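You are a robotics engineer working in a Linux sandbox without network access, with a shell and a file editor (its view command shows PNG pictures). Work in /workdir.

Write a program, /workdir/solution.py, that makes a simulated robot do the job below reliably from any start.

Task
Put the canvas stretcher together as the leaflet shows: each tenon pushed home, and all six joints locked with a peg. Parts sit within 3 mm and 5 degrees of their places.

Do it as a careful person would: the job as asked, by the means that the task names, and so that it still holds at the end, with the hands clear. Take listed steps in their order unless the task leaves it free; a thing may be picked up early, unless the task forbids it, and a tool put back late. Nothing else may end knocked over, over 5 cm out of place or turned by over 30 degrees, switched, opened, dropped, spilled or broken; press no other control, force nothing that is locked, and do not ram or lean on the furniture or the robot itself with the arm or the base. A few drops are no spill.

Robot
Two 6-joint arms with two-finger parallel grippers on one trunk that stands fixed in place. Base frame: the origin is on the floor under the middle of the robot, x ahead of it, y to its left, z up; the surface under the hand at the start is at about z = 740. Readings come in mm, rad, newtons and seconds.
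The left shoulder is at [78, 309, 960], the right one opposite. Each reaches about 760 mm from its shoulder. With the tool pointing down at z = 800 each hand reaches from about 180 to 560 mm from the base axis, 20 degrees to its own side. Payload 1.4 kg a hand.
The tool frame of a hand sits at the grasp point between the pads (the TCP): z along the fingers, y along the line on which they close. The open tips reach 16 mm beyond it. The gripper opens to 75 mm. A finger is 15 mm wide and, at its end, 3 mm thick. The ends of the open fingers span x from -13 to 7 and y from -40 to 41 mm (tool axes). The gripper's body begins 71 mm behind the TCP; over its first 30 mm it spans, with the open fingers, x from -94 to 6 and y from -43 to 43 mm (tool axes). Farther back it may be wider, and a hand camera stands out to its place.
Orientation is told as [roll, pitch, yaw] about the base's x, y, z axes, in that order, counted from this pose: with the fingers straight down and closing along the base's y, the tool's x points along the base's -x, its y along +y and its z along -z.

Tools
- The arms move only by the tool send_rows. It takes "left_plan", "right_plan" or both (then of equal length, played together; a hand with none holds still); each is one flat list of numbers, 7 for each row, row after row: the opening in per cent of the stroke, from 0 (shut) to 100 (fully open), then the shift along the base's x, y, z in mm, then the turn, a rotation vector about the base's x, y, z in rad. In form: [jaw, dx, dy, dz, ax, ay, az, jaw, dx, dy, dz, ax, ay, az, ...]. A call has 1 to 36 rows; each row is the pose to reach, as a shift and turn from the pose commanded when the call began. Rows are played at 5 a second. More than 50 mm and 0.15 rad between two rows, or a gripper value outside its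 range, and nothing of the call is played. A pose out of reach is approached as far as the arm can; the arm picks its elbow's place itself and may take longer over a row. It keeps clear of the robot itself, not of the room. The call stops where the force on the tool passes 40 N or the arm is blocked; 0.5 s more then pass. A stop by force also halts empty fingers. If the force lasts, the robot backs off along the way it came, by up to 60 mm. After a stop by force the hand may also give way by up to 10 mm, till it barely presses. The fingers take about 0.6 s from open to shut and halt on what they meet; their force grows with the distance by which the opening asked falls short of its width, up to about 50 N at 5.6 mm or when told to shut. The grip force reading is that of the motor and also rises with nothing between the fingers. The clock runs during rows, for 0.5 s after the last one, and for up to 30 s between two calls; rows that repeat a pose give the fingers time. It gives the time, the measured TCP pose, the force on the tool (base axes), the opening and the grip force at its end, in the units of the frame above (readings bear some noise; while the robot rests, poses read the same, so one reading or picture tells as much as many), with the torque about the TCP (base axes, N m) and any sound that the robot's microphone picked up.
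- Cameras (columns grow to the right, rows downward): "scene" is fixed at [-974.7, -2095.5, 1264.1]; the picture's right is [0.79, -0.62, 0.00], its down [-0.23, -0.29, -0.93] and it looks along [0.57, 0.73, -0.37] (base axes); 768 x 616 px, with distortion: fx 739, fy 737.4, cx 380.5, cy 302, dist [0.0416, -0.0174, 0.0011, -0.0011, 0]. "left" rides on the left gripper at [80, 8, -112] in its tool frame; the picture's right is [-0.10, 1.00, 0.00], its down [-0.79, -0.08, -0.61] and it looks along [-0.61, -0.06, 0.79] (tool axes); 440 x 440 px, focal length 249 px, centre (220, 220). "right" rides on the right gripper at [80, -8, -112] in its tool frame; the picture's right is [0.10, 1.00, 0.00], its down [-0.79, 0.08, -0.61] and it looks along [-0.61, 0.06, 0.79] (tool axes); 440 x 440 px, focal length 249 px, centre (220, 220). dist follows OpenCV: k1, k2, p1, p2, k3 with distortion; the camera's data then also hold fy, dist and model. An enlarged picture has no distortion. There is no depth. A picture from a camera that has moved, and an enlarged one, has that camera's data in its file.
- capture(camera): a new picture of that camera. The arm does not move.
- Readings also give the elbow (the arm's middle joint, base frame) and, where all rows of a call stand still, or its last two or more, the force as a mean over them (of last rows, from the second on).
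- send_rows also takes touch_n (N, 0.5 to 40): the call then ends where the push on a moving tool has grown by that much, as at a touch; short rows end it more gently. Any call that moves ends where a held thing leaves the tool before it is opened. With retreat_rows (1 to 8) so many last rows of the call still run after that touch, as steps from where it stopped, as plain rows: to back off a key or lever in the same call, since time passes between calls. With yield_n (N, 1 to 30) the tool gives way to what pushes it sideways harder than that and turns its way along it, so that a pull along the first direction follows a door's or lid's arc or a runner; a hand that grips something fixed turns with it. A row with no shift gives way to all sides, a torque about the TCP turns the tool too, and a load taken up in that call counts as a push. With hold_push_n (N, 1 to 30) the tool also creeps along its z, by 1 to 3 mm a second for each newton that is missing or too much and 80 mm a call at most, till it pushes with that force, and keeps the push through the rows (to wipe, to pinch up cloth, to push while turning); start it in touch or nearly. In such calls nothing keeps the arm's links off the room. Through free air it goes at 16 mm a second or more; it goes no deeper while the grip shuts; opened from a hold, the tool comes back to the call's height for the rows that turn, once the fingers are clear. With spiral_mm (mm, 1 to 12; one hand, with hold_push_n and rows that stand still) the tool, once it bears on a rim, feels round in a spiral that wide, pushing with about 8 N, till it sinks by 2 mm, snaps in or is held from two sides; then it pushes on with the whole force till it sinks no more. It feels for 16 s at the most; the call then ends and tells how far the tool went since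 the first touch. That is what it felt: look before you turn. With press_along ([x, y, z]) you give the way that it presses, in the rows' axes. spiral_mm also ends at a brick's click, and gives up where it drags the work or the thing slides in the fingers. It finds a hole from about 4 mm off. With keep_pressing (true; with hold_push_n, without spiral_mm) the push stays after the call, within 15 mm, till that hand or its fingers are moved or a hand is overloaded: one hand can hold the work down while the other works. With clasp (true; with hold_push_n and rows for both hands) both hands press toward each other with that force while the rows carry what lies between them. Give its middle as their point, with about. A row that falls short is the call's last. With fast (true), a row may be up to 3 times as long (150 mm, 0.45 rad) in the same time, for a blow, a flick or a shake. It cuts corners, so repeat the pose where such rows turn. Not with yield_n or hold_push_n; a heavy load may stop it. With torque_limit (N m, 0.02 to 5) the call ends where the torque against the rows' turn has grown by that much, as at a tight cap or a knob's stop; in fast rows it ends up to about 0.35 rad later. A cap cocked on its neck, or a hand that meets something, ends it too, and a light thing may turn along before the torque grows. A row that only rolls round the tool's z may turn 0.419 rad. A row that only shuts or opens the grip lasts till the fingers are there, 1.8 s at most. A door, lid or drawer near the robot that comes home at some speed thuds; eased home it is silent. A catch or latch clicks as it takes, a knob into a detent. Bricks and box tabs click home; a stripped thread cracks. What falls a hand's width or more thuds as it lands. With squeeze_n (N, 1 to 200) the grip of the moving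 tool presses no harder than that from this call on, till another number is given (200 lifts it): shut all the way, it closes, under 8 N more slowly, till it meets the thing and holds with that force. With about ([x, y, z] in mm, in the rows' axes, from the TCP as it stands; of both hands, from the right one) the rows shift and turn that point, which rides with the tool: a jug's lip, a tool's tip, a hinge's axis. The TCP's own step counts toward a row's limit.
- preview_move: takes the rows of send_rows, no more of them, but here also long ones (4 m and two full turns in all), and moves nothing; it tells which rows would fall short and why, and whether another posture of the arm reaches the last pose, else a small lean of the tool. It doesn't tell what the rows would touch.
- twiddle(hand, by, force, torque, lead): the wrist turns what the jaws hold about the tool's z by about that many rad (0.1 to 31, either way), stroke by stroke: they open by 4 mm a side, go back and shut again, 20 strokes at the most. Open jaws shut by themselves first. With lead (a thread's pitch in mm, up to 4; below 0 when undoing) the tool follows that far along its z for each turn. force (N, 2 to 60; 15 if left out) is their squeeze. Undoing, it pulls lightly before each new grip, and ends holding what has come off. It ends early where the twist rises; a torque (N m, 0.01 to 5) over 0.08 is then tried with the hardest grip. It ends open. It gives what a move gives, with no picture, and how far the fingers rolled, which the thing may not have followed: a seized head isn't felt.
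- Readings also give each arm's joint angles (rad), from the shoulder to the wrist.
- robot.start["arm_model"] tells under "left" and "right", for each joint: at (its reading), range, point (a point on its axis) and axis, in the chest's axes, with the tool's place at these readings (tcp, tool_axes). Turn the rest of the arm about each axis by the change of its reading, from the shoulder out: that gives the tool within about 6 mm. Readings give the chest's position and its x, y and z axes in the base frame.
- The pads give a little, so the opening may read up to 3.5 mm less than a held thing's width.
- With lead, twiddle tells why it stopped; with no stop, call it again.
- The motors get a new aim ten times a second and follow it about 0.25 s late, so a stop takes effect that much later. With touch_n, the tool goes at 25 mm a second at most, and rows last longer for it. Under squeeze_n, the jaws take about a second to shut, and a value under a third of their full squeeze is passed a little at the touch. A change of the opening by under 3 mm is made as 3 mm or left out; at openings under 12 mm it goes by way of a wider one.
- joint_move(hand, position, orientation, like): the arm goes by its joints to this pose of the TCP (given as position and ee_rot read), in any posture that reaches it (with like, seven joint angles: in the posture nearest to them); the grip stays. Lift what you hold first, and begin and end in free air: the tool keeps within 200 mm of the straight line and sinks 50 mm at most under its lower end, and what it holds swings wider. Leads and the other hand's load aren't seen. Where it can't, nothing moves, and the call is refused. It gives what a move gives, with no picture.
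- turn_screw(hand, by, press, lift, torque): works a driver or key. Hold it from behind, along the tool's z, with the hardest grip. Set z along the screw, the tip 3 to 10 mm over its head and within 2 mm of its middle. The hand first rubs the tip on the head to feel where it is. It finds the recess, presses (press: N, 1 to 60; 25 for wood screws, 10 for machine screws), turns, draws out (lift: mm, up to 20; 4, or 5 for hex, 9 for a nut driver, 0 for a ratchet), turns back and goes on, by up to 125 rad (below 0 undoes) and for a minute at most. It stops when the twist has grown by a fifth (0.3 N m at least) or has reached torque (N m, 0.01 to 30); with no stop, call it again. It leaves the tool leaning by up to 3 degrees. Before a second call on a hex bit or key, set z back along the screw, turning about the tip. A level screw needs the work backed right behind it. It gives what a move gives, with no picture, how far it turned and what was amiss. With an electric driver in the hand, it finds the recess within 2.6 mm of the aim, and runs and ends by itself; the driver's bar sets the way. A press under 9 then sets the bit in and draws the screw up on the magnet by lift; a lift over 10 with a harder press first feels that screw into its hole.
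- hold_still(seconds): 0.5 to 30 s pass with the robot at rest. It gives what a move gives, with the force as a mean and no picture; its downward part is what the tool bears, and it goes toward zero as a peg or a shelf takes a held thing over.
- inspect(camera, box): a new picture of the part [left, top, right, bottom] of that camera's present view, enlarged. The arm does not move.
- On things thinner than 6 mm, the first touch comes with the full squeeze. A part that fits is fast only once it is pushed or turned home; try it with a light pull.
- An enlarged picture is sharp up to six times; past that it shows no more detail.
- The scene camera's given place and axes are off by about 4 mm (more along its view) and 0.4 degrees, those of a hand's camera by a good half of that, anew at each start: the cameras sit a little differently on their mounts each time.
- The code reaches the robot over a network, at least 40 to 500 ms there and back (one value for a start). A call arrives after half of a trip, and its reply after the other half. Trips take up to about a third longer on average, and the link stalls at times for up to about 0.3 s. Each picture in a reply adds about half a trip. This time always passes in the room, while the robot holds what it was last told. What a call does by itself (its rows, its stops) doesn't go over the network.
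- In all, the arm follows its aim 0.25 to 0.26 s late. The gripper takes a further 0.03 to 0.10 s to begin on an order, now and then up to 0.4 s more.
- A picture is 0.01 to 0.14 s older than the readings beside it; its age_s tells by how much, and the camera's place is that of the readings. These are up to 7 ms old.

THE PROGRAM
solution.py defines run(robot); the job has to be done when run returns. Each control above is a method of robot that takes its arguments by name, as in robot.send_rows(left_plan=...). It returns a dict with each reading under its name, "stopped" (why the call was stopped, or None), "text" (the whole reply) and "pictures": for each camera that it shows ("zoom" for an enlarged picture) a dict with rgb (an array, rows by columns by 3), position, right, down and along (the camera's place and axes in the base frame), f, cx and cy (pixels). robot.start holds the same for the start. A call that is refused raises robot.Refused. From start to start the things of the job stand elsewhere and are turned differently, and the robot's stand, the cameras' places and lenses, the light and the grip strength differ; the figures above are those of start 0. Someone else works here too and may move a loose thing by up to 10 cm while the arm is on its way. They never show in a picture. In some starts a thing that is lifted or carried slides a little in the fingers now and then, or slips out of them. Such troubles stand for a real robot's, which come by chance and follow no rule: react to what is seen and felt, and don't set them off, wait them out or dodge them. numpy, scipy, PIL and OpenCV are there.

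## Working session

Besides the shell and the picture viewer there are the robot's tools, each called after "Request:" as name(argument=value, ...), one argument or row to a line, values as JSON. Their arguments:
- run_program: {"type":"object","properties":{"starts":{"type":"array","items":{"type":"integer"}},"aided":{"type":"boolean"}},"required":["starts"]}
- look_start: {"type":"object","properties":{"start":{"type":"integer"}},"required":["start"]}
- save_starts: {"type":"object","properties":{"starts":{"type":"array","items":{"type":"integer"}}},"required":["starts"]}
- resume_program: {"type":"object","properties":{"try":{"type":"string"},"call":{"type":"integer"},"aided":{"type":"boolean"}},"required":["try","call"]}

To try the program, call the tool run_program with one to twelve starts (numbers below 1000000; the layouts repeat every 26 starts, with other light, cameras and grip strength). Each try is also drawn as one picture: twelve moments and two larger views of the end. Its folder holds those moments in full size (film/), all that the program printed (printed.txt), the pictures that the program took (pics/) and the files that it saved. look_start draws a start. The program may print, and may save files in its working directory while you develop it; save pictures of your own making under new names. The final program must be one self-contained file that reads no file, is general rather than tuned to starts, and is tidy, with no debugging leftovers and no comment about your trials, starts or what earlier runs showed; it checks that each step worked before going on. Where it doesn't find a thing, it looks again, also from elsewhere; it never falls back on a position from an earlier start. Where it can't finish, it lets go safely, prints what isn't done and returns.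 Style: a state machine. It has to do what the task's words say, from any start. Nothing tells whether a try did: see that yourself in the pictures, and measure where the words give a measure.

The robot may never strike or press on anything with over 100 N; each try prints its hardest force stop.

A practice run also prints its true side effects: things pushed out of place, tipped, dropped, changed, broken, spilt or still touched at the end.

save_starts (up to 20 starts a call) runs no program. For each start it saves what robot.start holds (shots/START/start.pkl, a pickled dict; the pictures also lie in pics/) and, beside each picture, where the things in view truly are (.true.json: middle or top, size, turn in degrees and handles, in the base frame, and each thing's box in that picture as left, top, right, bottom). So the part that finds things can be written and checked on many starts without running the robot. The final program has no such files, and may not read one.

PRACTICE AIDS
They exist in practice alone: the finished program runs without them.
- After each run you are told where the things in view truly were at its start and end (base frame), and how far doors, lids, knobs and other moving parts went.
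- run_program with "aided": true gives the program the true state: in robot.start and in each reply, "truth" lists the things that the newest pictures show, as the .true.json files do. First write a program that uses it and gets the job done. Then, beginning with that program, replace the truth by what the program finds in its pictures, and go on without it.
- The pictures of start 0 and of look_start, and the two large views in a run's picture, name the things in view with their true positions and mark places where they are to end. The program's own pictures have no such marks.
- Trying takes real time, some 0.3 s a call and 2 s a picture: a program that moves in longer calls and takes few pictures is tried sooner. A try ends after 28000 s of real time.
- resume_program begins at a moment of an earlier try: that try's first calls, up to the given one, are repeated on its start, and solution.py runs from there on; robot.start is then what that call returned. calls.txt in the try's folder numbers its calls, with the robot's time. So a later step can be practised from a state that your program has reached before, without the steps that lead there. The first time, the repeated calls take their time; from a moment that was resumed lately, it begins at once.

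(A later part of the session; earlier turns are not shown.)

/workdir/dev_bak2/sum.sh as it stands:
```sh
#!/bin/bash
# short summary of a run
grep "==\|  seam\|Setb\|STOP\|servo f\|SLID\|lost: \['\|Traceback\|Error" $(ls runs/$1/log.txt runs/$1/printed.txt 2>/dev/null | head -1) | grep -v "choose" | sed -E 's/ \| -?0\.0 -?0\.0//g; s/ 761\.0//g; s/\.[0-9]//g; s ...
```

```bash
cd /workdir && cat dev/p7_job.py; cat dev/hooks.py dev/dbg.py dev/build.sh dev/bright.py dev/sum.sh dev/resume.sh
```

```text
# ---------------------------------------------------------------- the job

# x, y, z, yaw and tilt of the left hand, round by round; the right hand mirrors them
ROUNDS = (((430, 330, 920, 0, 0), (450, 170, 915, -10, 5), (440, 10, 900, -25, 12)),
          ((500, 260, 910, 15, 10), (510, 90, 900, -15, 20), (400, 420, 940, -20, 8)),
          ((300, 480, 930, 10, 0), (280, 260, 930, -10, 0), (300, 60, 930, -40, 0), (520, 480, 910, 10, 15)))
HOME_WITHIN = 1.3
DRAWN_UP = 2.5                      # a peg closes a gap this wide by itself
AT_WORK = 45                        # a long bar this near to the work place is in good reach of both arms
FOUND = 0.22                        # the share of its edges by which a fallen part is recognised
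MAX_SETBACKS = 10                   # in a row, with no joint locked in between
MAX_STATES = 300


class Job:
    """The state machine: each state does one thing and returns the next state."""

    def __init__(self, robot):
        self.robot, self.hands = robot, Hands(robot)
        self.world, self.kit = self.hands.world, self.hands.kit
        self.first = self.second = None         # the long bars, in the order of the leaflet
        self.seams = {}                         # the gaps measured since parts were last joined, by long bar and mortise
        self.tries = Counter()                  # by joint, peg or lost part
        self.setbacks, self.inspected = 0, False

    def run(self):
        state = self.survey
        for _ in range(MAX_STATES):
            try:
                state = state()
            except (Setback, self.robot.Refused, ValueError) as setback:
                print("Setback:", setback)
                self.setbacks += 1
                state = self.recover if self.setbacks < MAX_SETBACKS else None
            if state is None:
                break
        self.finish()

    # -------- finding things

    def lost(self):
        """The units that are lost, the one last touched first."""
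        units = [unit for unit in self.kit.units() if unit[0].lost]
        return sorted(units, key=lambda unit: unit[0] not in self.hands.handled)

    def distrust(self, parts):
        """Has the joints of these parts checked anew; a fall can shake a peg out."""
        self.kit.locks = {joint: lock for joint, lock in self.kit.locks.items() if joint[0] not in parts}
        self.seams.clear()

    def search(self, arm, not_flat=None):
        """Takes a picture and looks in it for all that is lost. Returns the edges that are left over."""
        world, kit, picture = self.world, self.kit, self.hands.look(arm)
        if kit.board.lost and world.find_flat(arm, picture, [kit.board]):
            for index, peg in enumerate(kit.pegs):
                world.pin(peg, kit.board, index)
        if kit.board.lost:
            return None
        for unit in self.lost():
            if unit[0].kind != "peg" and unit[0] is not not_flat and world.find_flat(arm, picture, unit):
                self.distrust(unit)
        left_over = StrayEdges(picture, arm.camera, world.edges.pixels[world.good])
        for spot in world.peg_spots(arm, picture):
            pegs = [peg for peg, *others in self.lost() if peg.kind == "peg"]
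            if pegs:
                nearest = min(pegs, key=lambda peg: np.linalg.norm(peg.place - spot))
                world.find_peg(arm, arm.picture(spot, 3.5), nearest, spot)
        return left_over

    def survey(self):
        """Looks all over the bench."""
        for views in ROUNDS:
            for arm in self.hands.arms:
                self.hands.park(arm.other)
                for x, y, z, yaw, tilt in views:
                    arm.travel(hand_pose((x, y * arm.sign, z), yaw * arm.sign, tilt), jaw=FULL_GAP)
                    self.search(arm)
            if not self.lost():
                return self.choose
        raise Setback("not found: " + ", ".join(unit[0].kind for unit in self.lost()))

    def seek(self, unit):
        """Looks from three sides at where a unit was last; it may have fallen onto something.

        What gets lost again and again may only seem to lie flat, so every third search does without that guess."""
        part, views = unit[0], []
        self.tries[part] += 1
        change = self.tries[part] % 3 - 1
        for yaw in (0, -50, 50):
            arm = self.hands.view(part.place, np.add(OVERVIEW, (40 * change, 0, 0)), yaw + 15 * change)
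            views.append(self.search(arm, part if change < 0 else None))
            if not part.lost:
                return self.choose
        self.distrust(unit)
        for doubt in (25, 45, 70) if part.kind != "peg" else ():
            T, score = self.world.find_fallen(unit, views, doubt)
            if score > FOUND:
                self.world.put(unit, T, spread(2, 1, 1.5, 1.5))
                return self.choose
        return self.survey

    # -------- choosing the step

    def choose(self):
        """Picks the first step of the leaflet that is not done."""
        kit, work_place = self.kit, self.kit.work_place()
        for unit in self.lost():
            return partial(self.seek, unit) if unit[0].seen else self.survey
        for part, *_ in kit.units():
            kit.tighten(part)
        for part, *_ in sorted(kit.units(), key=lambda unit: -unit[0].place[2]):
            if part.kind == "peg":
                if part.pose[2, 0] < -0.7:
                    return partial(self.topple, [part])
            elif distance(part.pose, part.level) > 5:
                return partial(self.topple if part.pose[2, 2] < 0.96 else self.rescue, kit.load(part))
        self.first, self.second = sorted(kit.longs, key=lambda bar: (
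            -sum(((bar, i) in kit.locks) + (kit.member_in(bar, i) is not None) for i in range(3)),
            distance(bar.pose, work_place)))
        for bar in (self.first, self.second):
            empty = [index for index in (0, 2, 1) if kit.member_in(bar, index) is None]
            unlocked = [index for index in (2, 1, 0) if (bar, index) not in kit.locks]
            if not unlocked:
                continue
            for index in unlocked:
                if index not in empty and kit.peg_in(bar, index):
                    return partial(self.check_peg, bar, index)
            if bar is self.second and len(empty) == 3:
                return self.bring_together
            if empty and distance(bar.pose, work_place) > (15 if len(empty) == 3 else AT_WORK):
                return partial(self.lay, bar, [work_place])
            if empty:
                return partial(self.bring_member, bar, empty[0])
            for joint in [(bar, index) for index in unlocked]:
                if joint not in self.seams:
                    return partial(self.check_seam, *joint)
                allowed = HOME_WITHIN + 0.4 * max(0, self.tries[joint] - 1)
                if self.seams[joint] > min(allowed if distance(bar.pose, work_place) < AT_WORK else np.inf, DRAWN_UP):
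                    return partial(self.fit, kit.member_in(*joint), *joint)
            return partial(self.lock, bar, unlocked[0])
        return None if self.inspected else self.inspect

    # -------- moving things

    def move(self, body, leg):
        self.hands.carry(body, leg)
        self.hands.set_down(leg.grip.arm, body[0], leg.goal)
        return self.choose

    def topple(self, body):
        """Sweeps across what leans or stands on edge, so that it falls flat."""
        part = body[0]
        floor = apply(part.pose, part.shape.points)[:, 2].min()
        middle = np.r_[part.place[:2], floor + 23]
        way = self.kit.elbow_room(body) if part.pose[2, 2] < 0.3 else part.pose[:3, 2] * (1, 1, 0)
        way /= np.linalg.norm(way)
        self.hands.rake(body, middle - 32 * way, middle + 35 * way, 0)
        return self.choose

    def freeing(self, body):
        """The state that draws a body away from its neighbours, if they leave the fingers no room."""
        if self.kit.costs(body, self.kit.grips(body), body[0].pose).min() < np.inf:
            return None
        return partial(self.drag, body, self.kit.elbow_room(body))

    def drag(self, body, shift):
        """Draws a bar along by its top, a peg by the near slope of its head."""
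        if body[0].kind == "peg":
            start, force = apply(body[0].pose, (7, 0, 5)) - 4 * shift / np.linalg.norm(shift), 1
        else:
            start, force = apply(body[0].pose, UP * 9), 6
        self.hands.rake(body, start, start + shift, force)
        return self.choose

    def rescue(self, body):
        """Has a body that does not lie flat on the board laid in a free place."""
        return self.freeing(body) or partial(self.move, body, self.kit.aside(body, lambda T: True))

    def clearing(self, body, goal):
        """The state that clears away what lies where a body is to go, if anything does."""
        taken = apply(goal, footprint(body))
        for part in self.kit.in_the_way(taken, body + self.kit.body(self.kit.board), 6):
            blocker = self.kit.load(part)
            tree, points = cKDTree(taken), footprint(blocker)
            return self.freeing(blocker) or partial(
                self.move, blocker, self.kit.aside(blocker, lambda T: tree.query(apply(T, points))[0].min() > 30))
        return None

    def lay(self, part, goals):
        body = self.kit.load(part)
        goals = [T @ inverse(part.pose) @ body[0].pose for T in goals]
        return (self.clearing(body, goals[0]) or self.freeing(body)
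                or partial(self.move, body, self.kit.route(body, goals)))

    # -------- the steps of the leaflet

    def bring_member(self, bar, index):
        """Has a member laid in front of its mortise."""
        kit = self.kit
        goals = [seat(bar.pose, index, STAND_OFF) @ flat(yaw=yaw) for yaw in (0, 180)]
        loose = [member for member in (kit.members[2:] if index == 1 else kit.members[:2]) if bar not in kit.body(member)]
        member = min(loose, key=lambda member: min(distance(member.pose, T, 20) for T in goals))
        if kit.gap(member, bar, index) < STAND_OFF + 15:
            return partial(self.fit, member, bar, index)
        return partial(self.lay, member, goals)

    def bring_together(self):
        """Has the half frame turned round, and the second long bar laid in front of its tenons."""
        kit, brace, bar = self.kit, self.kit.members[2], self.second
        waiting = seat(flat(), 1, STAND_OFF) @ flat(yaw=180) @ facing(brace, self.first)
        if distance(brace.pose, kit.work_place() @ waiting) > 30:
            return partial(self.lay, brace, [kit.work_place() @ waiting])
        if kit.gap(brace, bar, 1) > STAND_OFF + 15:
            return partial(self.lay, bar, [brace.pose @ inverse(waiting)])
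        return partial(self.fit, brace, bar, 1)

    def fit(self, member, bar, index):
        grip = self.kit.pushing_grip(member, bar, index)
        if grip is None:
            return partial(self.lay, bar, [self.kit.work_place()])
        self.seams.clear()
        self.hands.join(grip, member, bar, index)
        self.tries[bar, index] += 1
        return partial(self.check_seam, bar, index)

    def check_seam(self, bar, index):
        if self.kit.member_in(bar, index) is not None:
            arm = self.hands.view(bar.hole(index), CLOSE_UP, yaw_of(bar.pose) % 180 - 90)
            self.seams[bar, index] = self.hands.measure_seam(arm, bar, index)
        return self.choose

    def lock(self, bar, index):
        """Sets a peg into a joint; one that lies where it can't be picked up for that is laid elsewhere first."""
        def handy(T):
            return all(kit.costs([peg], grips, T @ flat(x, y, 0, y)).min() < 3.5 for x, y in product((-6, 6), repeat=2))

        kit, hands, peg = self.kit, self.hands, self.kit.next_peg(index)
        grips = kit.peg_grips(peg, bar.hole(index))
        arm = hands.take_peg(peg, grips)
        if arm is not None:
            hands.lift_peg(arm, peg)
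            return self.pegged(hands.insert_peg(arm, peg, bar, index), bar, index)
        hole_too_far = peg.standing or min(grip.cost for grip in grips) == np.inf
        if hole_too_far and distance(bar.pose, kit.work_place()) > AT_WORK:
            return partial(self.lay, bar, [kit.work_place()])
        if kit.body(peg) != [peg]:
            raise Setback("no arm reaches both a peg and its hole")
        if peg.standing:
            return partial(self.topple, [peg])
        return self.freeing([peg]) or partial(
            self.move, [peg], kit.aside([peg], handy, lambda T: distance(T, peg.pose, 0) > 30))

    def pegged(self, went_in, bar, index):
        if not went_in:
            self.seams[bar, index] = np.inf     # the member is to get another push
            raise Setback("a peg does not go in")
        return self.choose

    def check_peg(self, bar, index):
        peg = self.kit.peg_in(bar, index)
        height = self.hands.measure_peg(self.hands.view(bar.hole(index), CLOSE_UP), peg, bar, index)
        if height > min(HOME_WITHIN + 0.5 * self.tries[peg], 2.6):
            return partial(self.press_peg, peg, bar, index)
        self.kit.lock(bar, index)
        self.setbacks = 0
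        return self.choose

    def press_peg(self, peg, bar, index):
        self.tries[peg] += 1
        arm = self.hands.take_peg(peg, self.kit.peg_grips(peg, peg.place))
        if arm is None:
            raise Setback("a peg that stands out is out of reach")
        goal = shifted(arm.pose, bar.hole(index) - peg.place)
        return self.pegged(self.hands.drive_peg(arm, peg, bar, index, goal), bar, index)

    def inspect(self):
        """Has the pegs of the first long bar checked once more, since they have been carried about."""
        self.distrust([max(self.kit.longs, key=lambda bar: bar.place[0])])
        self.inspected = True
        return self.choose

    # -------- setbacks and the end

    def recover(self):
        """Frees both hands, the empty one first."""
        for arm in sorted(self.hands.arms, key=lambda arm: len(arm.held)):
            self.hands.free(arm)
        return self.choose

    def rest(self):
        """Takes both hands to their sides, facing the work."""
        self.recover()
        for arm in self.hands.arms:
            self.hands.park(arm, -45 * arm.sign)

    def finish(self):
        """Takes the hands away, and tells what is left to do."""
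        for _ in range(3):
            with suppress(Setback, self.robot.Refused):
                self.rest()
                break
        joints = [(bar, index) for bar in self.kit.longs for index in range(3) if (bar, index) not in self.kit.locks]
        apart = sum(self.seams.get(joint, np.inf) > HOME_WITHIN for joint in joints)
        print(f"Not done: {len(joints)} joints have no peg pressed home, and {apart} of them are not known to be closed."
              if joints else "Done: all six joints are closed and locked.")


def run(robot):
    Job(robot).run()

import pickle as _pk, traceback as _tb, inspect as _ins
_C=[0]; _T=[0.0]; _PICS=True; _TRUTH={}
import builtins as _bi
def print(*a):
    with open('log.txt','a') as f: _bi.print(*a,file=f)
    if str(a[0]).startswith(('Setback','Trace','Not done','Done','locked','X')): _bi.print(_C[0],*[str(x)[:70] if not str(x).startswith(('Trace','X')) else x for x in a])
class _Rob:
    def __init__(s,r): s._r=r; s.start=r.start; s.Refused=r.Refused
    def __getattr__(s,n):
        if n.startswith('_'): raise AttributeError(n)
        f=getattr(s._r,n)
        def g(**k):
            _C[0]+=1; r=f(**k); _T[0]=r.get('time',_T[0])
            if r.get('truth'): _TRUTH['last']=r['truth']
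            if r.get('stopped'): print('   STOP',r['stopped'])
            elif 'short' in r['text']: print('   TEXT',[l for l in r['text'].splitlines() if 'short' in l])
            return r
        return g
class _P(_pk.Pickler):
    def persistent_id(s,o):
        if isinstance(o,_Rob): return 'robot'
        if isinstance(o,Shape): return 'shape:'+[k for k in SHAPES if SHAPES[k] is o][0]
        if isinstance(o,type) and globals().get(o.__name__) is o and o.__module__==Part.__module__: return 'class:'+o.__name__
def _load(data,robot):
    import io
    class U(_pk.Unpickler):
        def persistent_load(s,i): return robot if i=='robot' else SHAPES[i[6:]] if i.startswith('shape:') else globals()[i[6:]]
    return U(io.BytesIO(data)).load()
_STATE=None; _LN=[]
import warnings; warnings.filterwarnings('ignore',message='Gimbal')
def _caller():
    return '<'.join(f.function for f in _ins.stack(0)[2:6] if f.function not in ('w','<lambda>','run','_sv','_tk','servo','_l'))
_look=Hands.look
def _l(s,arm,needed=(),centre=None,zoom=1.0):
    pics=[]; op=arm.picture
    arm.picture=lambda *a: pics.append(op(*a)) or pics[-1]
    try: return _look(s,arm,needed,centre,zoom)
    finally:
        del arm.picture
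        if pics:
            tag=arm.side[0].upper()+' '+_caller()
            n=list(needed); ALWAYS[:]=n; _N[0]+=1
            if _PICS: cv2.imwrite('o%03d.jpg'%_N[0],cv2.putText(draw(pics[0],s.world),tag,(5,40),0,0.8,(0,255,0),2)[...,::-1],[1,85])
            print(' ',_N[0],tag,sights(s.world),*(['rel',show(inverse(n[0].pose)@n[1].pose),'F',arm.force] if len(n)==2 else ['EYE',show(inverse(_LN[0].pose)@_LN[1].pose),'%d/%.2f'%s.world.sight([_LN[1]])] if zoom==6 and _LN else []))
            if len(n)==2: _LN[:]=n
Hands.look=_l
_sort=Hands.sort_out
def _so(s,arm,pic,needed):
    _sort(s,arm,pic,needed); print('   SORTED OUT, lost:',[pname(s.world,p) for p in s.world.parts if p.lost])
Hands.sort_out=_so
_servo=Hands.servo
def _sv(s,arm,goal,*a,**k):
    r=_servo(s,arm,goal,*a,**k); m=step_between(arm.pose,goal()); (r<(a[1] if len(a)>1 else 1e9) or print('        servo failed',m[:3],np.degrees(m[3:]),'sag',arm.sag[:3])); return r
Hands.servo=_sv
def _wrap(name):
    f=getattr(Job,name)
    def w(s,*a):
        d=[]
        for x in a:
            if isinstance(x,Part): d.append(pname(s.world,x)+show(x.pose))
            elif isinstance(x,Leg): d.append('%s hold %s -> %s'%(x.grip.arm.side,show(x.grip.hold),show(x.goal)))
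            elif isinstance(x,list) and isinstance(x[0],np.ndarray): d.append(show(x[0]))
            elif isinstance(x,list): d.append(pname(s.world,x[0])+'+%d'%(len(x)-1)+show(x[0].pose))
            elif isinstance(x,np.ndarray) and x.ndim==2: d.append(show(x))
            else: d.append(str(x))
        if name=='choose':
            with open('state%04d.pkl'%_C[0],'wb') as _f: _P(_f).dump((s,_N[0],_C[0],s.world.arms[0].robot.start['pictures']['left']['f'],s.world.arms[0].robot.start['pictures']['right']['f']))
            for b in s.kit.longs:
                g=[s.kit.member_in(b,i) for i in range(3)]
                if any(g): d.append(pname(s.world,b)+show(b.pose)+' gaps '+' '.join('%.1f'%s.kit.gap(m,b,i) if m else '-' for i,m in enumerate(g))+' pegs '+' '.join('%.1f'%(s.kit.peg_in(b,i).place[2]-b.hole(i)[2]) if s.kit.peg_in(b,i) else '-' for i in range(3)))
        print('== call %d t %.0f %s'%(_C[0],_T[0],name),*d)
        return f(s,*((a) if name!='choose' else ()))
    setattr(Job,name,w)
for _n in ('survey','choose','move','lay','fit','lock','finish','recover','check_seam','check_peg','press_peg','inspect','seek','topple','drag','rescue'):
    if hasattr(Job,_n): _wrap(_n)
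_ms=Hands.measure_seam
def _m(s,arm,bar,i):
    g=_ms(s,arm,bar,i); print('     seam %.1f believed %.1f'%(g,s.kit.gap(s.kit.member_in(bar,i),bar,i))); return g
Hands.measure_seam=_m
_mp=Hands.measure_peg
def _m2(s,*a):
    g=_mp(s,*a); print('     peg height %.1f'%g); return g
Hands.measure_peg=_m2
_ff=World.find_fallen
def _f2(s,parts,views,doubt):
    T,sc=_ff(s,parts,views,doubt); print('     fallen',pname(s,parts[0]),doubt,show(T),'%.3f'%sc); return T,sc
World.find_fallen=_f2
_fi=World.find
def _f3(s,arm,pic,parts,*a):
    r=_fi(s,arm,pic,parts,*a)
    if r: print('     found',pname(s,parts[0]),show(parts[0].pose),'%d %.2f'%s.sight(parts))
    return r
World.find=_f3
_ch=Hands.check_hold
def _c(s,arm,part):
    T=part.T; _ch(s,arm,part); m=step_between(T,part.T)
    if np.linalg.norm(m[:3])>1.5 or np.linalg.norm(m[3:5])>0.03: print('     SLID',pname(s.world,part),m[:3],np.degrees(m[3:]),arm.gap)
Hands.check_hold=_c
_take=Hands.take
def _tk(s,grip,body,*a):
    print('     take',pname(s.world,body[0]),grip.arm.side,show(grip.hold)); _take(s,grip,body,*a); print('     gap',grip.arm.gap,'in hand',show(inverse(body[0].T)))
Hands.take=_tk
def run(robot):
    try:
        rb=_Rob(robot)
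        if _STATE is None: return Job(rb).run()
        import base64,zlib
        job,_N[0],_C[0],fl,fr=_load(zlib.decompress(base64.b64decode(_STATE)),rb)
        rb.start=dict(pictures={'left':dict(f=fl,rgb=np.zeros((440,440,3))),'right':dict(f=fr,rgb=np.zeros((440,440,3)))})
        fresh=Job.survey; first=[1]
        def sv(s): return s.choose if first and first.pop() else fresh(s)
        Job.survey=sv
        if '_tweak' in globals(): _tweak(job)
        job.run()
    except Exception: print(_tb.format_exc())

np.set_printoptions(precision=2, suppress=True, linewidth=170)
_N=[0]; ALWAYS=[]
def draw(pic,world,sc=2):
    ed=world.edges
    im=cv2.resize(pic.rgb,None,fx=sc,fy=sc,interpolation=cv2.INTER_CUBIC).copy()
    col=[(0,255,0),(0,0,255),(255,255,0),(0,255,255),(255,0,255)]
    for uv,t,ok,m,n in zip(ed.pixels,ed.sort,world.good,ed.miss,ed.normal):
        p=((uv-m*n+.5)*sc-.5).round().astype(int); c=col[t] if ok else (255,0,0)
        cv2.circle(im,tuple(map(int,p)),1,c,-1)
    return np.ascontiguousarray(im[::-1,::-1])
def pname(world,p):
    return {'board':'bd','long bar':'L','short bar':'s','brace':'br','peg':'p'}[p.kind]+str(world.parts.index(p))
def sights(world):
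    out=[]
    for p in world.parts:
        a,b=world.sight([p]); c,d=world.sight([p],world.edges.across)
        if a>8 and (b<0.8 or (c>5 and d<0.6) or p in ALWAYS): out.append('%s:%d/%.2f(%d/%.1f)'%(pname(world,p),a,b,c,d))
    return ' '.join(out)
def dump(pic,world,tag='',folder='.'):
    im=draw(pic,world); _N[0]+=1
    cv2.putText(im,tag,(5,40),0,0.8,(0,255,0),2)
    cv2.imwrite(folder+'/o%03d.jpg'%_N[0],im[...,::-1],[1,85])
    print('  pic',_N[0],tag,sights(world))
def show(T):
    if T[2,0]>0.97: return '[%.1f %.1f %.1f ^ %.1f %.1f]'%(*T[:3,3],*np.degrees(T[:2,0]))
    return '[%.1f %.1f %.1f | %.1f %.1f %.1f]'%(*T[:3,3],*Rotation.from_matrix(T[:3,:3]).as_euler('xyz',degrees=True))
#!/bin/bash
cd /workdir; cat dev/p[1-9]_*.py "$@" > solution.py; python3 -m py_compile solution.py
import numpy as np, glob, json, sys, cv2
def stats(f):
    d=json.load(open(f[:-4]+'.json')); d=d.get('camera',d) if isinstance(d.get('camera'),dict) else d
    a=cv2.imread(f)[...,::-1].astype(float)
    g=np.stack(np.meshgrid(np.arange(450,670,6.),np.arange(-280,380,6.),[755.]),-1).reshape(-1,3)-d['position']
    z=g@d['along']; u=(g@d['right']/z*d['f']+d['cx']); v=(g@d['down']/z*d['f']+d['cy'])
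    ok=(z>50)&(u>0)&(u<439)&(v>0)&(v<285)&(-g[:,2]>0.4*np.linalg.norm(g,axis=1))
    p=a[v[ok].astype(int),u[ok].astype(int)]
    return p
for r in sys.argv[1:]:
    out=[]
    for side in ('left','right'):
        P=np.vstack([stats(f) for f in sorted(glob.glob(r+'/pics/*_%s.png'%side))[::2]])
        w=np.log((P[:,0]+14)/(P[:,2]+14))
        b=P[(w<0.2)&(P[:,0]>70)&(P[:,0]<250)]; wd=P[(w>0.3)&(P[:,0]>110)&(P[:,0]<240)]; c=P[P[:,0]>=250]
        out.append('%s board R %s B/R %.2f | wood G/B %.2f R/B %.2f | clipB %s'%(side[0],np.percentile(b[:,0],[50,99.5]).round().astype(int),np.median(b[:,2]/b[:,0]),np.median(wd[:,1]/wd[:,2]),np.median(wd[:,0]/wd[:,2]),np.percentile(c[:,2],[50,99]).round().astype(int) if len(c)>50 else '-'))
    print(r.split('_')[-1],*out,sep='  ')
#!/bin/bash
# short summary of a run
grep "==\|  peg h\|  fallen\|  found\|  seam\|Setb\|STOP\|servo f\|SLID\|lost: \['\|Traceback\|Error" $(ls runs/$1/log.txt runs/$1/printed.txt 2>/dev/null | head -1) | grep -v "choose" | sed -E 's/ \| -?0\.0 -?0\.0//g; s/ 761\.0//g; s/\.[0-9]//g; s/== call //; s/ hold \[([-0-9]+) 0 10 \| 180 ([0-9]+) ([-0-9]+)\]/ o\1 t\2 f\3/' | cut -c1-${2:-130}
#!/bin/bash
# usage: resume.sh RUN CALL [extra files]
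cd /workdir; r=$1; c=$2; shift 2
python3 -c "
import base64,zlib
print('_STATE=%r'%base64.b64encode(zlib.compress(open('runs/$r/state%04d.pkl'%$c,'rb').read())))" > /tmp/state.py
dev/build.sh dev/dbg.py dev/hooks.py /tmp/state.py "$@"
```

```bash
cd /workdir && ls runs | tail -20; ls runs/039_start6234 | head; ls runs/039_start6234/pics | head -30; dev/sum.sh 039_start6234 | head -80; python3 dev/bright.py runs/038_start*
```

```text
038_start4150
038_start5192
038_start6234
038_start7276
038_start8317
038_start9359
039_start12460
039_start6234
off0
off11
off13
off15
off17
off19
off2
off21
off4
off5
off7
off9
calls.txt
film
film.png
log.txt
o001.jpg
o002.jpg
o003.jpg
o004.jpg
o005.jpg
o006.jpg
000_left.json
000_left.png
000_right.json
000_right.png
000_scene.json
000_scene.png
004_right.json
004_right.png
007_right.json
007_right.png
010_right.json
010_right.png
014_left.json
014_left.png
017_left.json
017_left.png
019_left.json
019_left.png
023_left.json
023_left.png
025_left.json
025_left.png
028_left.json
028_left.png
031_left.json
031_left.png
033_left.json
033_left.png
036_left.json
036_left.png
0 t 0 survey
     found bd0 [540 47 752 0] 174 08
     found s3 [543 -182 -1] 111 08
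     found L1 [435 47 -91] 168 03
     found L2 [428 301 -179] 46 09
     found br5 [569 384 177] 72 05
     found s4 [542 -270 -2] 41 09
14 t 53 lay L1[441 43 -92] [428 -1 -92]
14 t 53 move L1+0[441 43 -92] left o-0 t22 f180 -> [428 -1 -92]
33 t 89 lay s3[547 -186 -2] [579 121 -2]
33 t 89 move s3+0[547 -186 -2] right o0 t28 f180 -> [516 -0 87]
53 t 133 lay s3[518 0 87] [579 121 -2]
53 t 133 move s3+0[518 0 87] left o0 t34 f-0 -> [579 121 177]
75 t 181 fit s3[577 120 177] L1[431 -3 -92] 0
109 t 250 check_seam L1[431 -3 -93] 0
     seam 0 believed 0
113 t 258 lay s4[543 -274 -3] [568 -140 -3]
113 t 258 move s4+0[543 -274 -3] right o-0 t22 f180 -> [568 -140 -3]
133 t 297 fit s4[570 -142 -2] L1[431 -3 -93] 2
   SORTED OUT, lost: ['L1']
Setback: the long bar is not where it was
146 t 326 recover
149 t 331 seek L1+0[431 -3 -93]
   SORTED OUT, lost: ['L1', 's3']
   SORTED OUT, lost: ['L1', 'L2', 's3']
     found L1 [430 -4 -92] 121 02
158 t 368 seek L2+0[442 294 177]
     found L2 [573 288 176] 79 07
161 t 380 seek s3+0[537 119 176]
     found s3 [538 120 176] 79 10
163 t 387 fit s4[570 -142 -2] L1[431 -3 -93] 2
   SORTED OUT, lost: ['L1']
Setback: the long bar is not where it was
177 t 424 recover
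180 t 428 seek L1+0[431 -4 -93]
     found L1 [431 -2 -93] 182 06
183 t 438 fit s4[569 -142 -2] L1[431 -2 -93] 2
   SORTED OUT, lost: ['L1']
Setback: the long bar is not where it was
196 t 471 recover
199 t 475 seek L1+0[431 -2 -93]
   SORTED OUT, lost: ['L1', 's3']
     fallen L1 25 [426 -3 767 | 1 2 -91] 054
208 t 508 seek s3+0[539 119 176]
     found s3 [538 119 176] 90 05
211 t 523 rescue L1+1[426 -3 767 | 1 2 -91]
211 t 523 move L1+1[426 -3 767 | 1 2 -91] left o-43 t22 f180 -> [517 -5 -3]
230 t 564 rescue s3+1[396 102 755 | 0 -1 -93]
230 t 564 drag s3+1[396 102 755 | 0 -1 -93] [274 -18  0.  ]
238 t 584 seek L1+0[533 -4 763 | 1 0 -3]
     found L1 [519 -4 -3] 96 10
240 t 589 seek s3+0[411 103 -94]
   SORTED OUT, lost: ['s3']
     fallen s3 25 [396 107 767 | -1 -3 -98] 065
246 t 611 rescue s3+1[396 107 767 | -1 -3 -98]
246 t 611 move s3+1[396 107 767 | -1 -3 -98] right o45 t22 f-0 -> [477 -3 176]
268 t 665 lay L1[372 -128 758 | 0 0 -92] [431 -1 -93]
268 t 665 move L1+1[372 -128 758 | 0 0 -92] left o-44 t22 f180 -> [431 -1 -93]
290 t 711 fit s4[568 -143 -3] L1[432 -1 -93] 2
   SORTED OUT, lost: ['L1']
   SORTED OUT, lost: ['L1', 's4']
Setback: the short bar is not where it was
295 t 728 recover
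296 t 730 seek L1+0[432 -2 -93]
     found L1 [433 0 -93] 188 06
     found s4 [557 -195 -0] 47 04
298 t 733 lay s4[557 -195 -0] [570 -137 -3]
298 t 733 move s4+0[557 -195 -0] right o0 t22 f180 -> [570 -137 -3]
317 t 771 fit s4[570 -139 -3] L1[432 -1 -93] 2
   SORTED OUT, lost: ['L1']
Setback: the long bar is not where it was
332 t 805 recover
335 t 809 seek L1+0[432 -0 -93]
     fallen L1 25 [427 -1 768 | 2 2 -91] 067
344 t 838 rescue L1+1[427 -1 768 | 2 2 -91]
344 t 838 move L1+1[427 -1 768 | 2 2 -91] left o-43 t22 f180 -> [517 -5 -3]
364 t 889 rescue s3+1[395 104 754 | 1 -1 -94]
364 t 889 move s3+1[395 104 754 | 1 -1 -94] left o51 t40 f180 -> [474 -43 -3]
385 t 934 lay L1[580 81 760 | 1 1 86] [431 -1 -93]
385 t 934 drag L1+1[580 81 760 | 1 1 86] [157 -02  0.  ]
start1024  l board R [128 167] B/R 0.97 | wood G/B 1.49 R/B 1.81 | clipB -  r board R [168 211] B/R 0.92 | wood G/B 1.54 R/B 1.96 | clipB [157 187]
start10374  l board R [155 198] B/R 0.94 | wood G/B 1.55 R/B 1.93 | clipB [159 192]  r board R [164 198] B/R 0.88 | wood G/B 1.61 R/B 2.08 | clipB [151 181]
start11417  l board R [144 169] B/R 0.93 | wood G/B 1.49 R/B 1.82 | clipB -  r board R [135 165] B/R 0.97 | wood G/B 1.45 R/B 1.72 | clipB -
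start12460  l board R [152 186] B/R 0.93 | wood G/B 1.51 R/B 1.87 | clipB [153 172]  r board R [150 184] B/R 0.93 | wood G/B 1.53 R/B 1.91 | clipB [155 175]
start2066  l board R [201 243] B/R 0.91 | wood G/B 1.61 R/B 2.07 | clipB [177 228]  r board R [154 197] B/R 0.92 | wood G/B 1.53 R/B 1.86 | clipB [177 191]
start3108  l board R [149 182] B/R 0.87 | wood G/B 1.52 R/B 1.95 | clipB -  r board R [157 191] B/R 0.89 | wood G/B 1.52 R/B 1.94 | clipB [164 186]
start4150  l board R [164 212] B/R 0.89 | wood G/B 1.60 R/B 2.03 | clipB [149 181]  r board R [143 180] B/R 0.88 | wood G/B 1.65 R/B 2.06 | clipB [146 165]
start5192  l board R [141 167] B/R 0.86 | wood G/B 1.55 R/B 2.01 | clipB -  r board R [176 216] B/R 0.89 | wood G/B 1.62 R/B 2.07 | clipB [154 191]
start6234  l board R [140 170] B/R 0.93 | wood G/B 1.44 R/B 1.77 | clipB -  r board R [208 248] B/R 0.91 | wood G/B 1.56 R/B 2.03 | clipB [189 240]
start7276  l board R [127 165] B/R 0.88 | wood G/B 1.56 R/B 1.93 | clipB -  r board R [141 170] B/R 0.89 | wood G/B 1.56 R/B 1.93 | clipB -
start8317  l board R [155 189] B/R 0.89 | wood G/B 1.56 R/B 1.93 | clipB [156 178]  r board R [152 182] B/R 0.93 | wood G/B 1.47 R/B 1.80 | clipB [170 179]
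start9359  l board R [145 178] B/R 0.94 | wood G/B 1.49 R/B 1.82 | clipB -  r board R [158 192] B/R 0.92 | wood G/B 1.52 R/B 1.88 | clipB [165 198]
```

```bash
cd /workdir && sed -n 1,140p runs/039_start6234/log.txt | cut -c1-190
```

```text
== call 0 t 0 survey
  1 R search<survey 
     found bd0 [540.0 47.1 752.0 | 0.0 0.0 0.1] 174 0.78
  2 R search<survey 
     found s3 [543.8 -182.3 761.0 | 0.0 0.0 -1.8] 111 0.98
  3 R search<survey 
     found L1 [435.6 47.2 761.0 | 0.0 0.0 -91.9] 168 0.93
     found L2 [428.1 301.5 761.0 | 0.0 0.0 -179.4] 46 0.99
  4 L search<survey L2:104/0.82(20/0.6)
     found br5 [569.9 384.1 761.0 | 0.0 0.0 177.8] 72 0.95
  5 L search<survey 
  6 L search<survey 
     found s4 [542.9 -270.8 761.0 | 0.0 -0.0 -2.2] 41 0.99
== call 14 t 53 choose
== call 14 t 53 lay L1[441.9 43.6 761.0 | 0.0 -0.0 -92.5] [428.9 -1.4 761.0 | 0.0 0.0 -92.5]
== call 14 t 53 move L1+0[441.9 43.6 761.0 | 0.0 -0.0 -92.5] left hold [-0.0 0.0 10.5 | 180.0 22.0 180.0] -> [428.9 -1.4 761.0 | 0.0 0.0 -92.5]
     take L1 left [-0.0 0.0 10.5 | 180.0 22.0 180.0]
  7 L take<carry<move L1:114/0.99(22/1.0)
  8 L take L1:122/0.99(23/1.0)
  9 L take L1:125/0.99(24/0.9)
  10 L take<carry<move L1:100/0.99(24/0.9)
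     gap 39.6 in hand [0.1 -0.3 10.9 | -179.7 21.9 -179.8]
  11 L check_hold<_c<carry<move L1:55/0.94(24/1.0)
  12 L check_hold<_c<carry<move L1:53/0.95(20/1.0)
  13 L set_down<move L1:56/0.97(24/1.0)
  14 L set_down<move L1:116/0.99(21/1.0)
== call 33 t 89 choose
== call 33 t 89 lay s3[547.0 -186.1 761.0 | 0.0 -0.0 -2.7] [579.1 121.9 761.0 | 0.0 0.0 -2.6]
== call 33 t 89 move s3+0[547.0 -186.1 761.0 | 0.0 -0.0 -2.7] right hold [0.0 0.0 10.5 | 180.0 28.0 180.0] -> [516.3 -0.3 761.0 | -0.0 -0.0 87.3]
     take s3 right [0.0 0.0 10.5 | 180.0 28.0 180.0]
  15 R take<carry<move s3:92/1.00(14/1.0)
  16 R take bd0:35/0.79(26/0.7) s3:118/0.99(14/0.9)
  17 R take bd0:27/0.71(19/0.6) s3:114/0.98(15/0.8)
  18 R take<carry<move bd0:28/0.68(20/0.6) s3:93/0.98(15/0.9) s4:74/0.95(6/0.6)
     gap 39.2 in hand [0.9 1.6 12.5 | 179.9 28.0 179.8]
  19 R check_hold<_c<carry<move s3:77/0.99(5/0.8)
  20 R check_hold<_c<carry<move L2:34/0.59(6/0.0) s3:87/0.92(5/0.4)
  21 R set_down<move L1:58/0.83(11/0.6) s3:95/0.98(15/0.9)
  22 R set_down<move L1:62/0.84(11/0.5) L2:42/0.73(4/0.0) s3:93/0.92(14/0.6)
== call 53 t 133 choose
== call 53 t 133 lay s3[518.5 0.6 761.0 | 0.0 0.0 87.4] [579.5 121.6 761.0 | 0.0 -0.0 -2.7]
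== call 53 t 133 move s3+0[518.5 0.6 761.0 | 0.0 0.0 87.4] left hold [0.0 0.0 10.5 | 180.0 34.0 -0.0] -> [579.5 121.6 761.0 | -0.0 0.0 177.3]
     take s3 left [0.0 0.0 10.5 | 180.0 34.0 -0.0]
  23 L take<carry<move s3:88/1.00(14/1.0)
  24 L take s3:111/0.91(12/1.0) s4:36/0.90(5/0.4)
  25 L take bd0:19/0.80(5/0.6) s3:115/0.95(26/0.8)
  26 L take bd0:19/0.75(5/0.5) s3:118/0.95(30/0.8)
  27 L take<carry<move s3:103/0.89(31/0.6)
     gap 39.2 in hand [0.5 0.4 9.7 | 179.8 33.9 -0.3]
   SORTED OUT, lost: []
  28 L check_hold<_c<carry<move s3:87/0.86(16/0.3) s4:20/0.60(8/0.6)
  29 L check_hold<_c<carry<move s3:82/0.98(15/0.9)
  30 L set_down<move bd0:16/0.37(16/0.4) s3:82/0.96(15/0.9)
  31 L set_down<move s3:90/1.00(14/1.0)
== call 75 t 181 choose
== call 75 t 181 fit s3[577.4 120.7 761.0 | 0.0 0.0 177.2] L1[431.0 -3.2 761.0 | -0.0 0.0 -92.7] 0
     take s3 left [55.0 -0.0 10.5 | 180.0 16.0 -0.0]
  32 L take<join<fit L2:35/0.76(17/0.5) s3:119/1.00(31/1.0)
  33 L take L2:12/0.59(4/0.0) s3:122/0.95(34/0.8)
  34 L take s3:108/0.91(25/0.6)
  35 L take<join<fit s3:87/0.88(30/0.7)
     gap 39.6 in hand [53.9 0.5 13.6 | -179.9 16.2 -0.1]
  36 R holding_down<__enter__<join<fit L1:89/0.83(10/0.7) L2:20/0.45(3/0.0)
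  37 R holding_down<__enter__ L1:90/1.00(13/1.0) L2:18/0.45(3/0.0)
  38 R watch<join<fit L1:88/1.00(12/1.0) L2:17/0.48(3/0.0) s3:60/0.98(8/1.0) rel [-131.6 139.8 -0.2 | -0.6 0.0 -89.9] F [ 0.4 -0.1 15.4]
  39 L watch<join<fit L1:85/0.98(39/1.0) s3:89/0.89(30/0.7) rel [-131.6 139.5 -0.2 | -0.5 0.1 -89.9] F [ 1.7 -1.5  0.4]
  40 R watch<join L1:87/1.00(12/1.0) L2:15/0.42(3/0.0) s3:59/0.98(7/0.9) rel [-129.6 138.7 0.2 | 0.1 -0.0 -90.0] F [ 0.   0.3 15. ]
  41 L watch<join L1:85/0.91(38/1.0) s3:88/0.88(30/0.7) rel [-130.2 138.9 0.1 | 0.1 0.0 -90.1] F [0.2 0.8 0.5]
  42 R watch<slide<join<fit L1:88/0.99(12/1.0) L2:8/0.02(3/0.0) s3:53/0.93(2/1.0) rel [-130.0 116.9 -0.5 | -0.6 0.1 -90.1] F [ 0.2  0.6 15.3]
  43 L watch<slide<join<fit L1:126/0.99(41/1.0) L2:8/0.60(3/0.0) s3:45/0.99(1/0.7) rel [-129.1 117.1 -0.3 | -0.6 0.1 -90.3] F [ 2.1 -0.2  0.4]
  44 R watch<slide<join<fit L1:88/1.00(12/1.0) L2:10/0.12(3/0.0) s3:59/0.95(6/1.0) rel [-129.7 97.5 -0.3 | -0.6 0.5 -90.2] F [-0.5  0.  16.9]
  45 L watch<slide<join<fit L1:125/0.94(35/1.0) L2:14/0.61(5/0.0) s3:21/0.97(0/0.0) rel [-129.9 98.8 -0.3 | -0.6 0.3 -90.0] F [0.1 2.  1.2]
== call 109 t 250 check_seam L1[431.3 -3.7 761.0 | -0.0 0.0 -93.0] 0
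  46 L measure_seam<_m<check_seam L1:129/0.98(35/1.0) L2:46/0.83(15/0.5) s3:62/1.00(11/1.0) rel [-129.4 100.0 0.0 | 0.0 0.0 -90.1] F [-2.2  0.2 -0.2]
  47 L measure_seam<_m<check_seam L1:92/0.98(50/1.0) s3:64/1.00(0/0.0) rel [-129.8 100.1 0.0 | 0.0 0.0 -90.1] F [-2.2  0.2 -0.2]
     seam 0.0 believed 0.1
== call 113 t 258 choose L1[431.5 -3.6 761.0 | -0.0 0.0 -93.0] gaps 0.1 - - pegs - - -
== call 113 t 258 lay s4[543.6 -274.5 761.0 | -0.0 0.0 -3.0] [568.5 -140.9 761.0 | 0.0 0.0 -3.0]
== call 113 t 258 move s4+0[543.6 -274.5 761.0 | -0.0 0.0 -3.0] right hold [-0.0 0.0 10.5 | 180.0 22.0 180.0] -> [568.5 -140.9 761.0 | 0.0 0.0 -3.0]
     take s4 right [-0.0 0.0 10.5 | 180.0 22.0 180.0]
  48 R take<carry<move s4:97/1.00(14/1.0)
  49 R take s4:113/1.00(15/1.0)
  50 R take bd0:38/0.87(10/0.5) s4:123/0.97(15/0.9)
  51 R take<carry<move bd0:45/0.86(9/0.4) s4:98/0.97(15/0.9)
     gap 39.2 in hand [-0.4 1.5 10.8 | 179.9 21.9 179.8]
  52 R check_hold<_c<carry<move s4:80/0.97(6/0.6)
  53 R check_hold<_c<carry<move s4:80/0.93(6/0.8)
  54 R set_down<move bd0:23/0.72(22/0.7) s4:82/0.97(6/0.8)
  55 R set_down<move s4:99/1.00(15/1.0)
== call 133 t 297 choose L1[431.0 -3.9 761.0 | -0.0 0.0 -93.1] gaps 0.1 - - pegs - - -
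== call 133 t 297 fit s4[570.5 -142.2 761.0 | 0.0 0.0 -2.9] L1[431.0 -3.9 761.0 | -0.0 0.0 -93.1] 2
     take s4 right [-55.0 0.0 10.5 | 180.0 16.0 180.0]
  56 R take<join<fit L1:49/0.59(1/1.0) s4:121/0.98(31/0.9)
  57 R take L1:54/0.59(4/1.0) s4:119/0.93(29/0.7)
   SORTED OUT, lost: ['L1']
  58 R take s4:108/0.91(25/0.6)
  59 R take<join<fit s4:82/0.87(25/0.6)
     gap 39.6 in hand [-54.4 1.5 11.9 | -179.9 16.3 -179.9]
  60 L holding_down<__enter__<join<fit 
Setback: the long bar is not where it was
== call 146 t 326 recover
== call 149 t 331 choose L1[431.5 -3.8 761.0 | -0.0 0.0 -93.0] gaps -0.3 - - pegs - - -
== call 149 t 331 seek L1+0[431.5 -3.8 761.0 | -0.0 0.0 -93.0]
   SORTED OUT, lost: ['L1', 's3']
  61 R search<seek L2:27/0.79(9/0.5)
  62 L search<seek 
   SORTED OUT, lost: ['L1', 'L2', 's3']
  63 R search<seek br5:20/0.72(2/0.7)
     found L1 [430.8 -4.6 761.0 | 0.0 0.0 -92.9] 121 0.92
== call 158 t 368 choose L1[430.8 -4.6 761.0 | 0.0 0.0 -92.9] gaps 0.2 - - pegs - - -
== call 158 t 368 seek L2+0[442.9 294.5 761.0 | -0.0 -0.0 177.2]
  64 L search<seek 
     found L2 [573.9 288.7 761.0 | 0.0 0.0 176.9] 79 0.97
== call 161 t 380 choose L1[431.5 -3.7 761.0 | -0.0 0.0 -93.0] gaps -0.3 - - pegs - - -
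== call 161 t 380 seek s3+0[537.9 119.9 761.0 | 0.0 -0.0 176.9]
  65 L search<seek 
     found s3 [538.3 120.4 761.0 | 0.0 0.0 176.8] 79 1.00
== call 163 t 387 choose L1[431.8 -3.8 761.0 | 0.0 0.0 -93.1] gaps -0.4 - - pegs - - -
== call 163 t 387 fit s4[570.1 -142.1 761.0 | 0.0 -0.0 -2.7] L1[431.8 -3.8 761.0 | 0.0 0.0 -93.1] 2
     take s4 right [-55.0 0.0 10.5 | 180.0 16.0 180.0]
  66 R take<join<fit L1:51/0.57(1/1.0) s4:118/0.95(30/0.9)
   SORTED OUT, lost: ['L1']
  67 R take bd0:35/0.80(33/0.8) s4:123/0.84(34/0.6)
  68 R take s4:108/0.81(25/0.6)
  69 R take<join<fit s4:77/0.86(24/0.6)
     gap 40.0 in hand [-55.7 1.4 9.8 | 180.0 16.4 179.7]
  70 L holding_down<__enter__<join<fit 
Setback: the long bar is not where it was
== call 177 t 424 recover
== call 180 t 428 choose L1[431.6 -4.1 761.0 | 0.0 0.0 -93.1] gaps -0.3 - - pegs - - -
== call 180 t 428 seek L1+0[431.6 -4.1 761.0 | 0.0 0.0 -93.1]
  71 R search<seek s3:69/0.62(19/0.5)
     found L1 [431.5 -2.6 761.0 | 0.0 -0.0 -93.1] 182 0.86
== call 183 t 438 choose L1[431.5 -2.6 761.0 | 0.0 -0.0 -93.1] gaps 0.8 - - pegs - - -
== call 183 t 438 fit s4[569.8 -142.4 761.0 | 0.0 0.0 -2.9] L1[431.5 -2.6 761.0 | 0.0 -0.0 -93.1] 2
     take s4 right [-55.0 0.0 10.5 | 180.0 16.0 180.0]
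   SORTED OUT, lost: ['L1']
  72 R take<join<fit s3:8/0.72(7/0.7) s4:121/0.88(31/0.7)
  73 R take s4:118/0.91(30/0.6)
  74 R take s4:107/0.91(24/0.6)
```

Request:
save_starts(
  starts=[20001,20002,20003,20004,20005,20006,20007,20008,20009,20010,20011,20012,20013,20014,20015,20016,20017,20018,20019,20020],
)

```text
shots/20001: start.pkl, pics/000_scene.true.json, pics/000_right.true.json, pics/000_left.true.json
shots/20002: start.pkl, pics/000_scene.true.json, pics/000_right.true.json, pics/000_left.true.json
shots/20003: start.pkl, pics/000_scene.true.json, pics/000_right.true.json, pics/000_left.true.json
shots/20004: start.pkl, pics/000_scene.true.json, pics/000_right.true.json, pics/000_left.true.json
shots/20005: start.pkl, pics/000_scene.true.json, pics/000_right.true.json, pics/000_left.true.json
shots/20006: start.pkl, pics/000_scene.true.json, pics/000_right.true.json, pics/000_left.true.json
shots/20007: start.pkl, pics/000_scene.true.json, pics/000_right.true.json, pics/000_left.true.json
shots/20008: start.pkl, pics/000_scene.true.json, pics/000_right.true.json, pics/000_left.true.json
shots/20009: start.pkl, pics/000_scene.true.json, pics/000_right.true.json, pics/000_left.true.json
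shots/20010: start.pkl, pics/000_scene.true.json, pics/000_right.true.json, pics/000_left.true.json
shots/20011: start.pkl, pics/000_scene.true.json, pics/000_right.true.json, pics/000_left.true.json
shots/20012: start.pkl, pics/000_scene.true.json, pics/000_right.true.json, pics/000_left.true.json
shots/20013: start.pkl, pics/000_scene.true.json, pics/000_right.true.json, pics/000_left.true.json
shots/20014: start.pkl, pics/000_scene.true.json, pics/000_right.true.json, pics/000_left.true.json
shots/20015: start.pkl, pics/000_scene.true.json, pics/000_right.true.json, pics/000_left.true.json
shots/20016: start.pkl, pics/000_scene.true.json, pics/000_right.true.json, pics/000_left.true.json
shots/20017: start.pkl, pics/000_scene.true.json, pics/000_right.true.json, pics/000_left.true.json
shots/20018: start.pkl, pics/000_scene.true.json, pics/000_right.true.json, pics/000_left.true.json
shots/20019: start.pkl, pics/000_scene.true.json, pics/000_right.true.json, pics/000_left.true.json
shots/20020: start.pkl, pics/000_scene.true.json, pics/000_right.true.json, pics/000_left.true.json
```

Request:
save_starts(
  starts=[20021,20022,20023,20024,20025,20026,20027,20028,20029,20030,20031,20032,20033,20034,20035,20036,20037,20038,20039,20040],
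)

```text
shots/20021: start.pkl, pics/000_scene.true.json, pics/000_right.true.json, pics/000_left.true.json
shots/20022: start.pkl, pics/000_scene.true.json, pics/000_right.true.json, pics/000_left.true.json
shots/20023: start.pkl, pics/000_scene.true.json, pics/000_right.true.json, pics/000_left.true.json
shots/20024: start.pkl, pics/000_scene.true.json, pics/000_right.true.json, pics/000_left.true.json
shots/20025: start.pkl, pics/000_scene.true.json, pics/000_right.true.json, pics/000_left.true.json
shots/20026: start.pkl, pics/000_scene.true.json, pics/000_right.true.json, pics/000_left.true.json
shots/20027: start.pkl, pics/000_scene.true.json, pics/000_right.true.json, pics/000_left.true.json
shots/20028: start.pkl, pics/000_scene.true.json, pics/000_right.true.json, pics/000_left.true.json
shots/20029: start.pkl, pics/000_scene.true.json, pics/000_right.true.json, pics/000_left.true.json
shots/20030: start.pkl, pics/000_scene.true.json, pics/000_right.true.json, pics/000_left.true.json
shots/20031: start.pkl, pics/000_scene.true.json, pics/000_right.true.json, pics/000_left.true.json
shots/20032: start.pkl, pics/000_scene.true.json, pics/000_right.true.json, pics/000_left.true.json
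shots/20033: start.pkl, pics/000_scene.true.json, pics/000_right.true.json, pics/000_left.true.json
shots/20034: start.pkl, pics/000_scene.true.json, pics/000_right.true.json, pics/000_left.true.json
shots/20035: start.pkl, pics/000_scene.true.json, pics/000_right.true.json, pics/000_left.true.json
shots/20036: start.pkl, pics/000_scene.true.json, pics/000_right.true.json, pics/000_left.true.json
shots/20037: start.pkl, pics/000_scene.true.json, pics/000_right.true.json, pics/000_left.true.json
shots/20038: start.pkl, pics/000_scene.true.json, pics/000_right.true.json, pics/000_left.true.json
shots/20039: start.pkl, pics/000_scene.true.json, pics/000_right.true.json, pics/000_left.true.json
shots/20040: start.pkl, pics/000_scene.true.json, pics/000_right.true.json, pics/000_left.true.json
```

Request:
save_starts(
  starts=[20041,20042,20043,20044,20045,20046,20047,20048,20049,20050,20051,20052,20053,20054,20055,20056,20057,20058,20059,20060],
)

```text
shots/20041: start.pkl, pics/000_scene.true.json, pics/000_right.true.json, pics/000_left.true.json
shots/20042: start.pkl, pics/000_scene.true.json, pics/000_right.true.json, pics/000_left.true.json
shots/20043: start.pkl, pics/000_scene.true.json, pics/000_right.true.json, pics/000_left.true.json
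shots/20044: start.pkl, pics/000_scene.true.json, pics/000_right.true.json, pics/000_left.true.json
shots/20045: start.pkl, pics/000_scene.true.json, pics/000_right.true.json, pics/000_left.true.json
shots/20046: start.pkl, pics/000_scene.true.json, pics/000_right.true.json, pics/000_left.true.json
shots/20047: start.pkl, pics/000_scene.true.json, pics/000_right.true.json, pics/000_left.true.json
shots/20048: start.pkl, pics/000_scene.true.json, pics/000_right.true.json, pics/000_left.true.json
shots/20049: start.pkl, pics/000_scene.true.json, pics/000_right.true.json, pics/000_left.true.json
shots/20050: start.pkl, pics/000_scene.true.json, pics/000_right.true.json, pics/000_left.true.json
shots/20051: start.pkl, pics/000_scene.true.json, pics/000_right.true.json, pics/000_left.true.json
shots/20052: start.pkl, pics/000_scene.true.json, pics/000_right.true.json, pics/000_left.true.json
shots/20053: start.pkl, pics/000_scene.true.json, pics/000_right.true.json, pics/000_left.true.json
shots/20054: start.pkl, pics/000_scene.true.json, pics/000_right.true.json, pics/000_left.true.json
shots/20055: start.pkl, pics/000_scene.true.json, pics/000_right.true.json, pics/000_left.true.json
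shots/20056: start.pkl, pics/000_scene.true.json, pics/000_right.true.json, pics/000_left.true.json
shots/20057: start.pkl, pics/000_scene.true.json, pics/000_right.true.json, pics/000_left.true.json
shots/20058: start.pkl, pics/000_scene.true.json, pics/000_right.true.json, pics/000_left.true.json
shots/20059: start.pkl, pics/000_scene.true.json, pics/000_right.true.json, pics/000_left.true.json
shots/20060: start.pkl, pics/000_scene.true.json, pics/000_right.true.json, pics/000_left.true.json
```

Request:
save_starts(
  starts=[20061,20062,20063,20064,20065,20066,20067,20068,20069,20070,20071,20072,20073,20074,20075,20076,20077,20078,6234,2066],
)

```text
shots/20061: start.pkl, pics/000_scene.true.json, pics/000_right.true.json, pics/000_left.true.json
shots/20062: start.pkl, pics/000_scene.true.json, pics/000_right.true.json, pics/000_left.true.json
shots/20063: start.pkl, pics/000_scene.true.json, pics/000_right.true.json, pics/000_left.true.json
shots/20064: start.pkl, pics/000_scene.true.json, pics/000_right.true.json, pics/000_left.true.json
shots/20065: start.pkl, pics/000_scene.true.json, pics/000_right.true.json, pics/000_left.true.json
shots/20066: start.pkl, pics/000_scene.true.json, pics/000_right.true.json, pics/000_left.true.json
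shots/20067: start.pkl, pics/000_scene.true.json, pics/000_right.true.json, pics/000_left.true.json
shots/20068: start.pkl, pics/000_scene.true.json, pics/000_right.true.json, pics/000_left.true.json
shots/20069: start.pkl, pics/000_scene.true.json, pics/000_right.true.json, pics/000_left.true.json
shots/20070: start.pkl, pics/000_scene.true.json, pics/000_right.true.json, pics/000_left.true.json
shots/20071: start.pkl, pics/000_scene.true.json, pics/000_right.true.json, pics/000_left.true.json
shots/20072: start.pkl, pics/000_scene.true.json, pics/000_right.true.json, pics/000_left.true.json
shots/20073: start.pkl, pics/000_scene.true.json, pics/000_right.true.json, pics/000_left.true.json
shots/20074: start.pkl, pics/000_scene.true.json, pics/000_right.true.json, pics/000_left.true.json
shots/20075: start.pkl, pics/000_scene.true.json, pics/000_right.true.json, pics/000_left.true.json
shots/20076: start.pkl, pics/000_scene.true.json, pics/000_right.true.json, pics/000_left.true.json
shots/20077: start.pkl, pics/000_scene.true.json, pics/000_right.true.json, pics/000_left.true.json
shots/20078: start.pkl, pics/000_scene.true.json, pics/000_right.true.json, pics/000_left.true.json
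shots/6234: start.pkl, pics/000_scene.true.json, pics/000_right.true.json, pics/000_left.true.json
shots/2066: start.pkl, pics/000_scene.true.json, pics/000_right.true.json, pics/000_left.true.json
```

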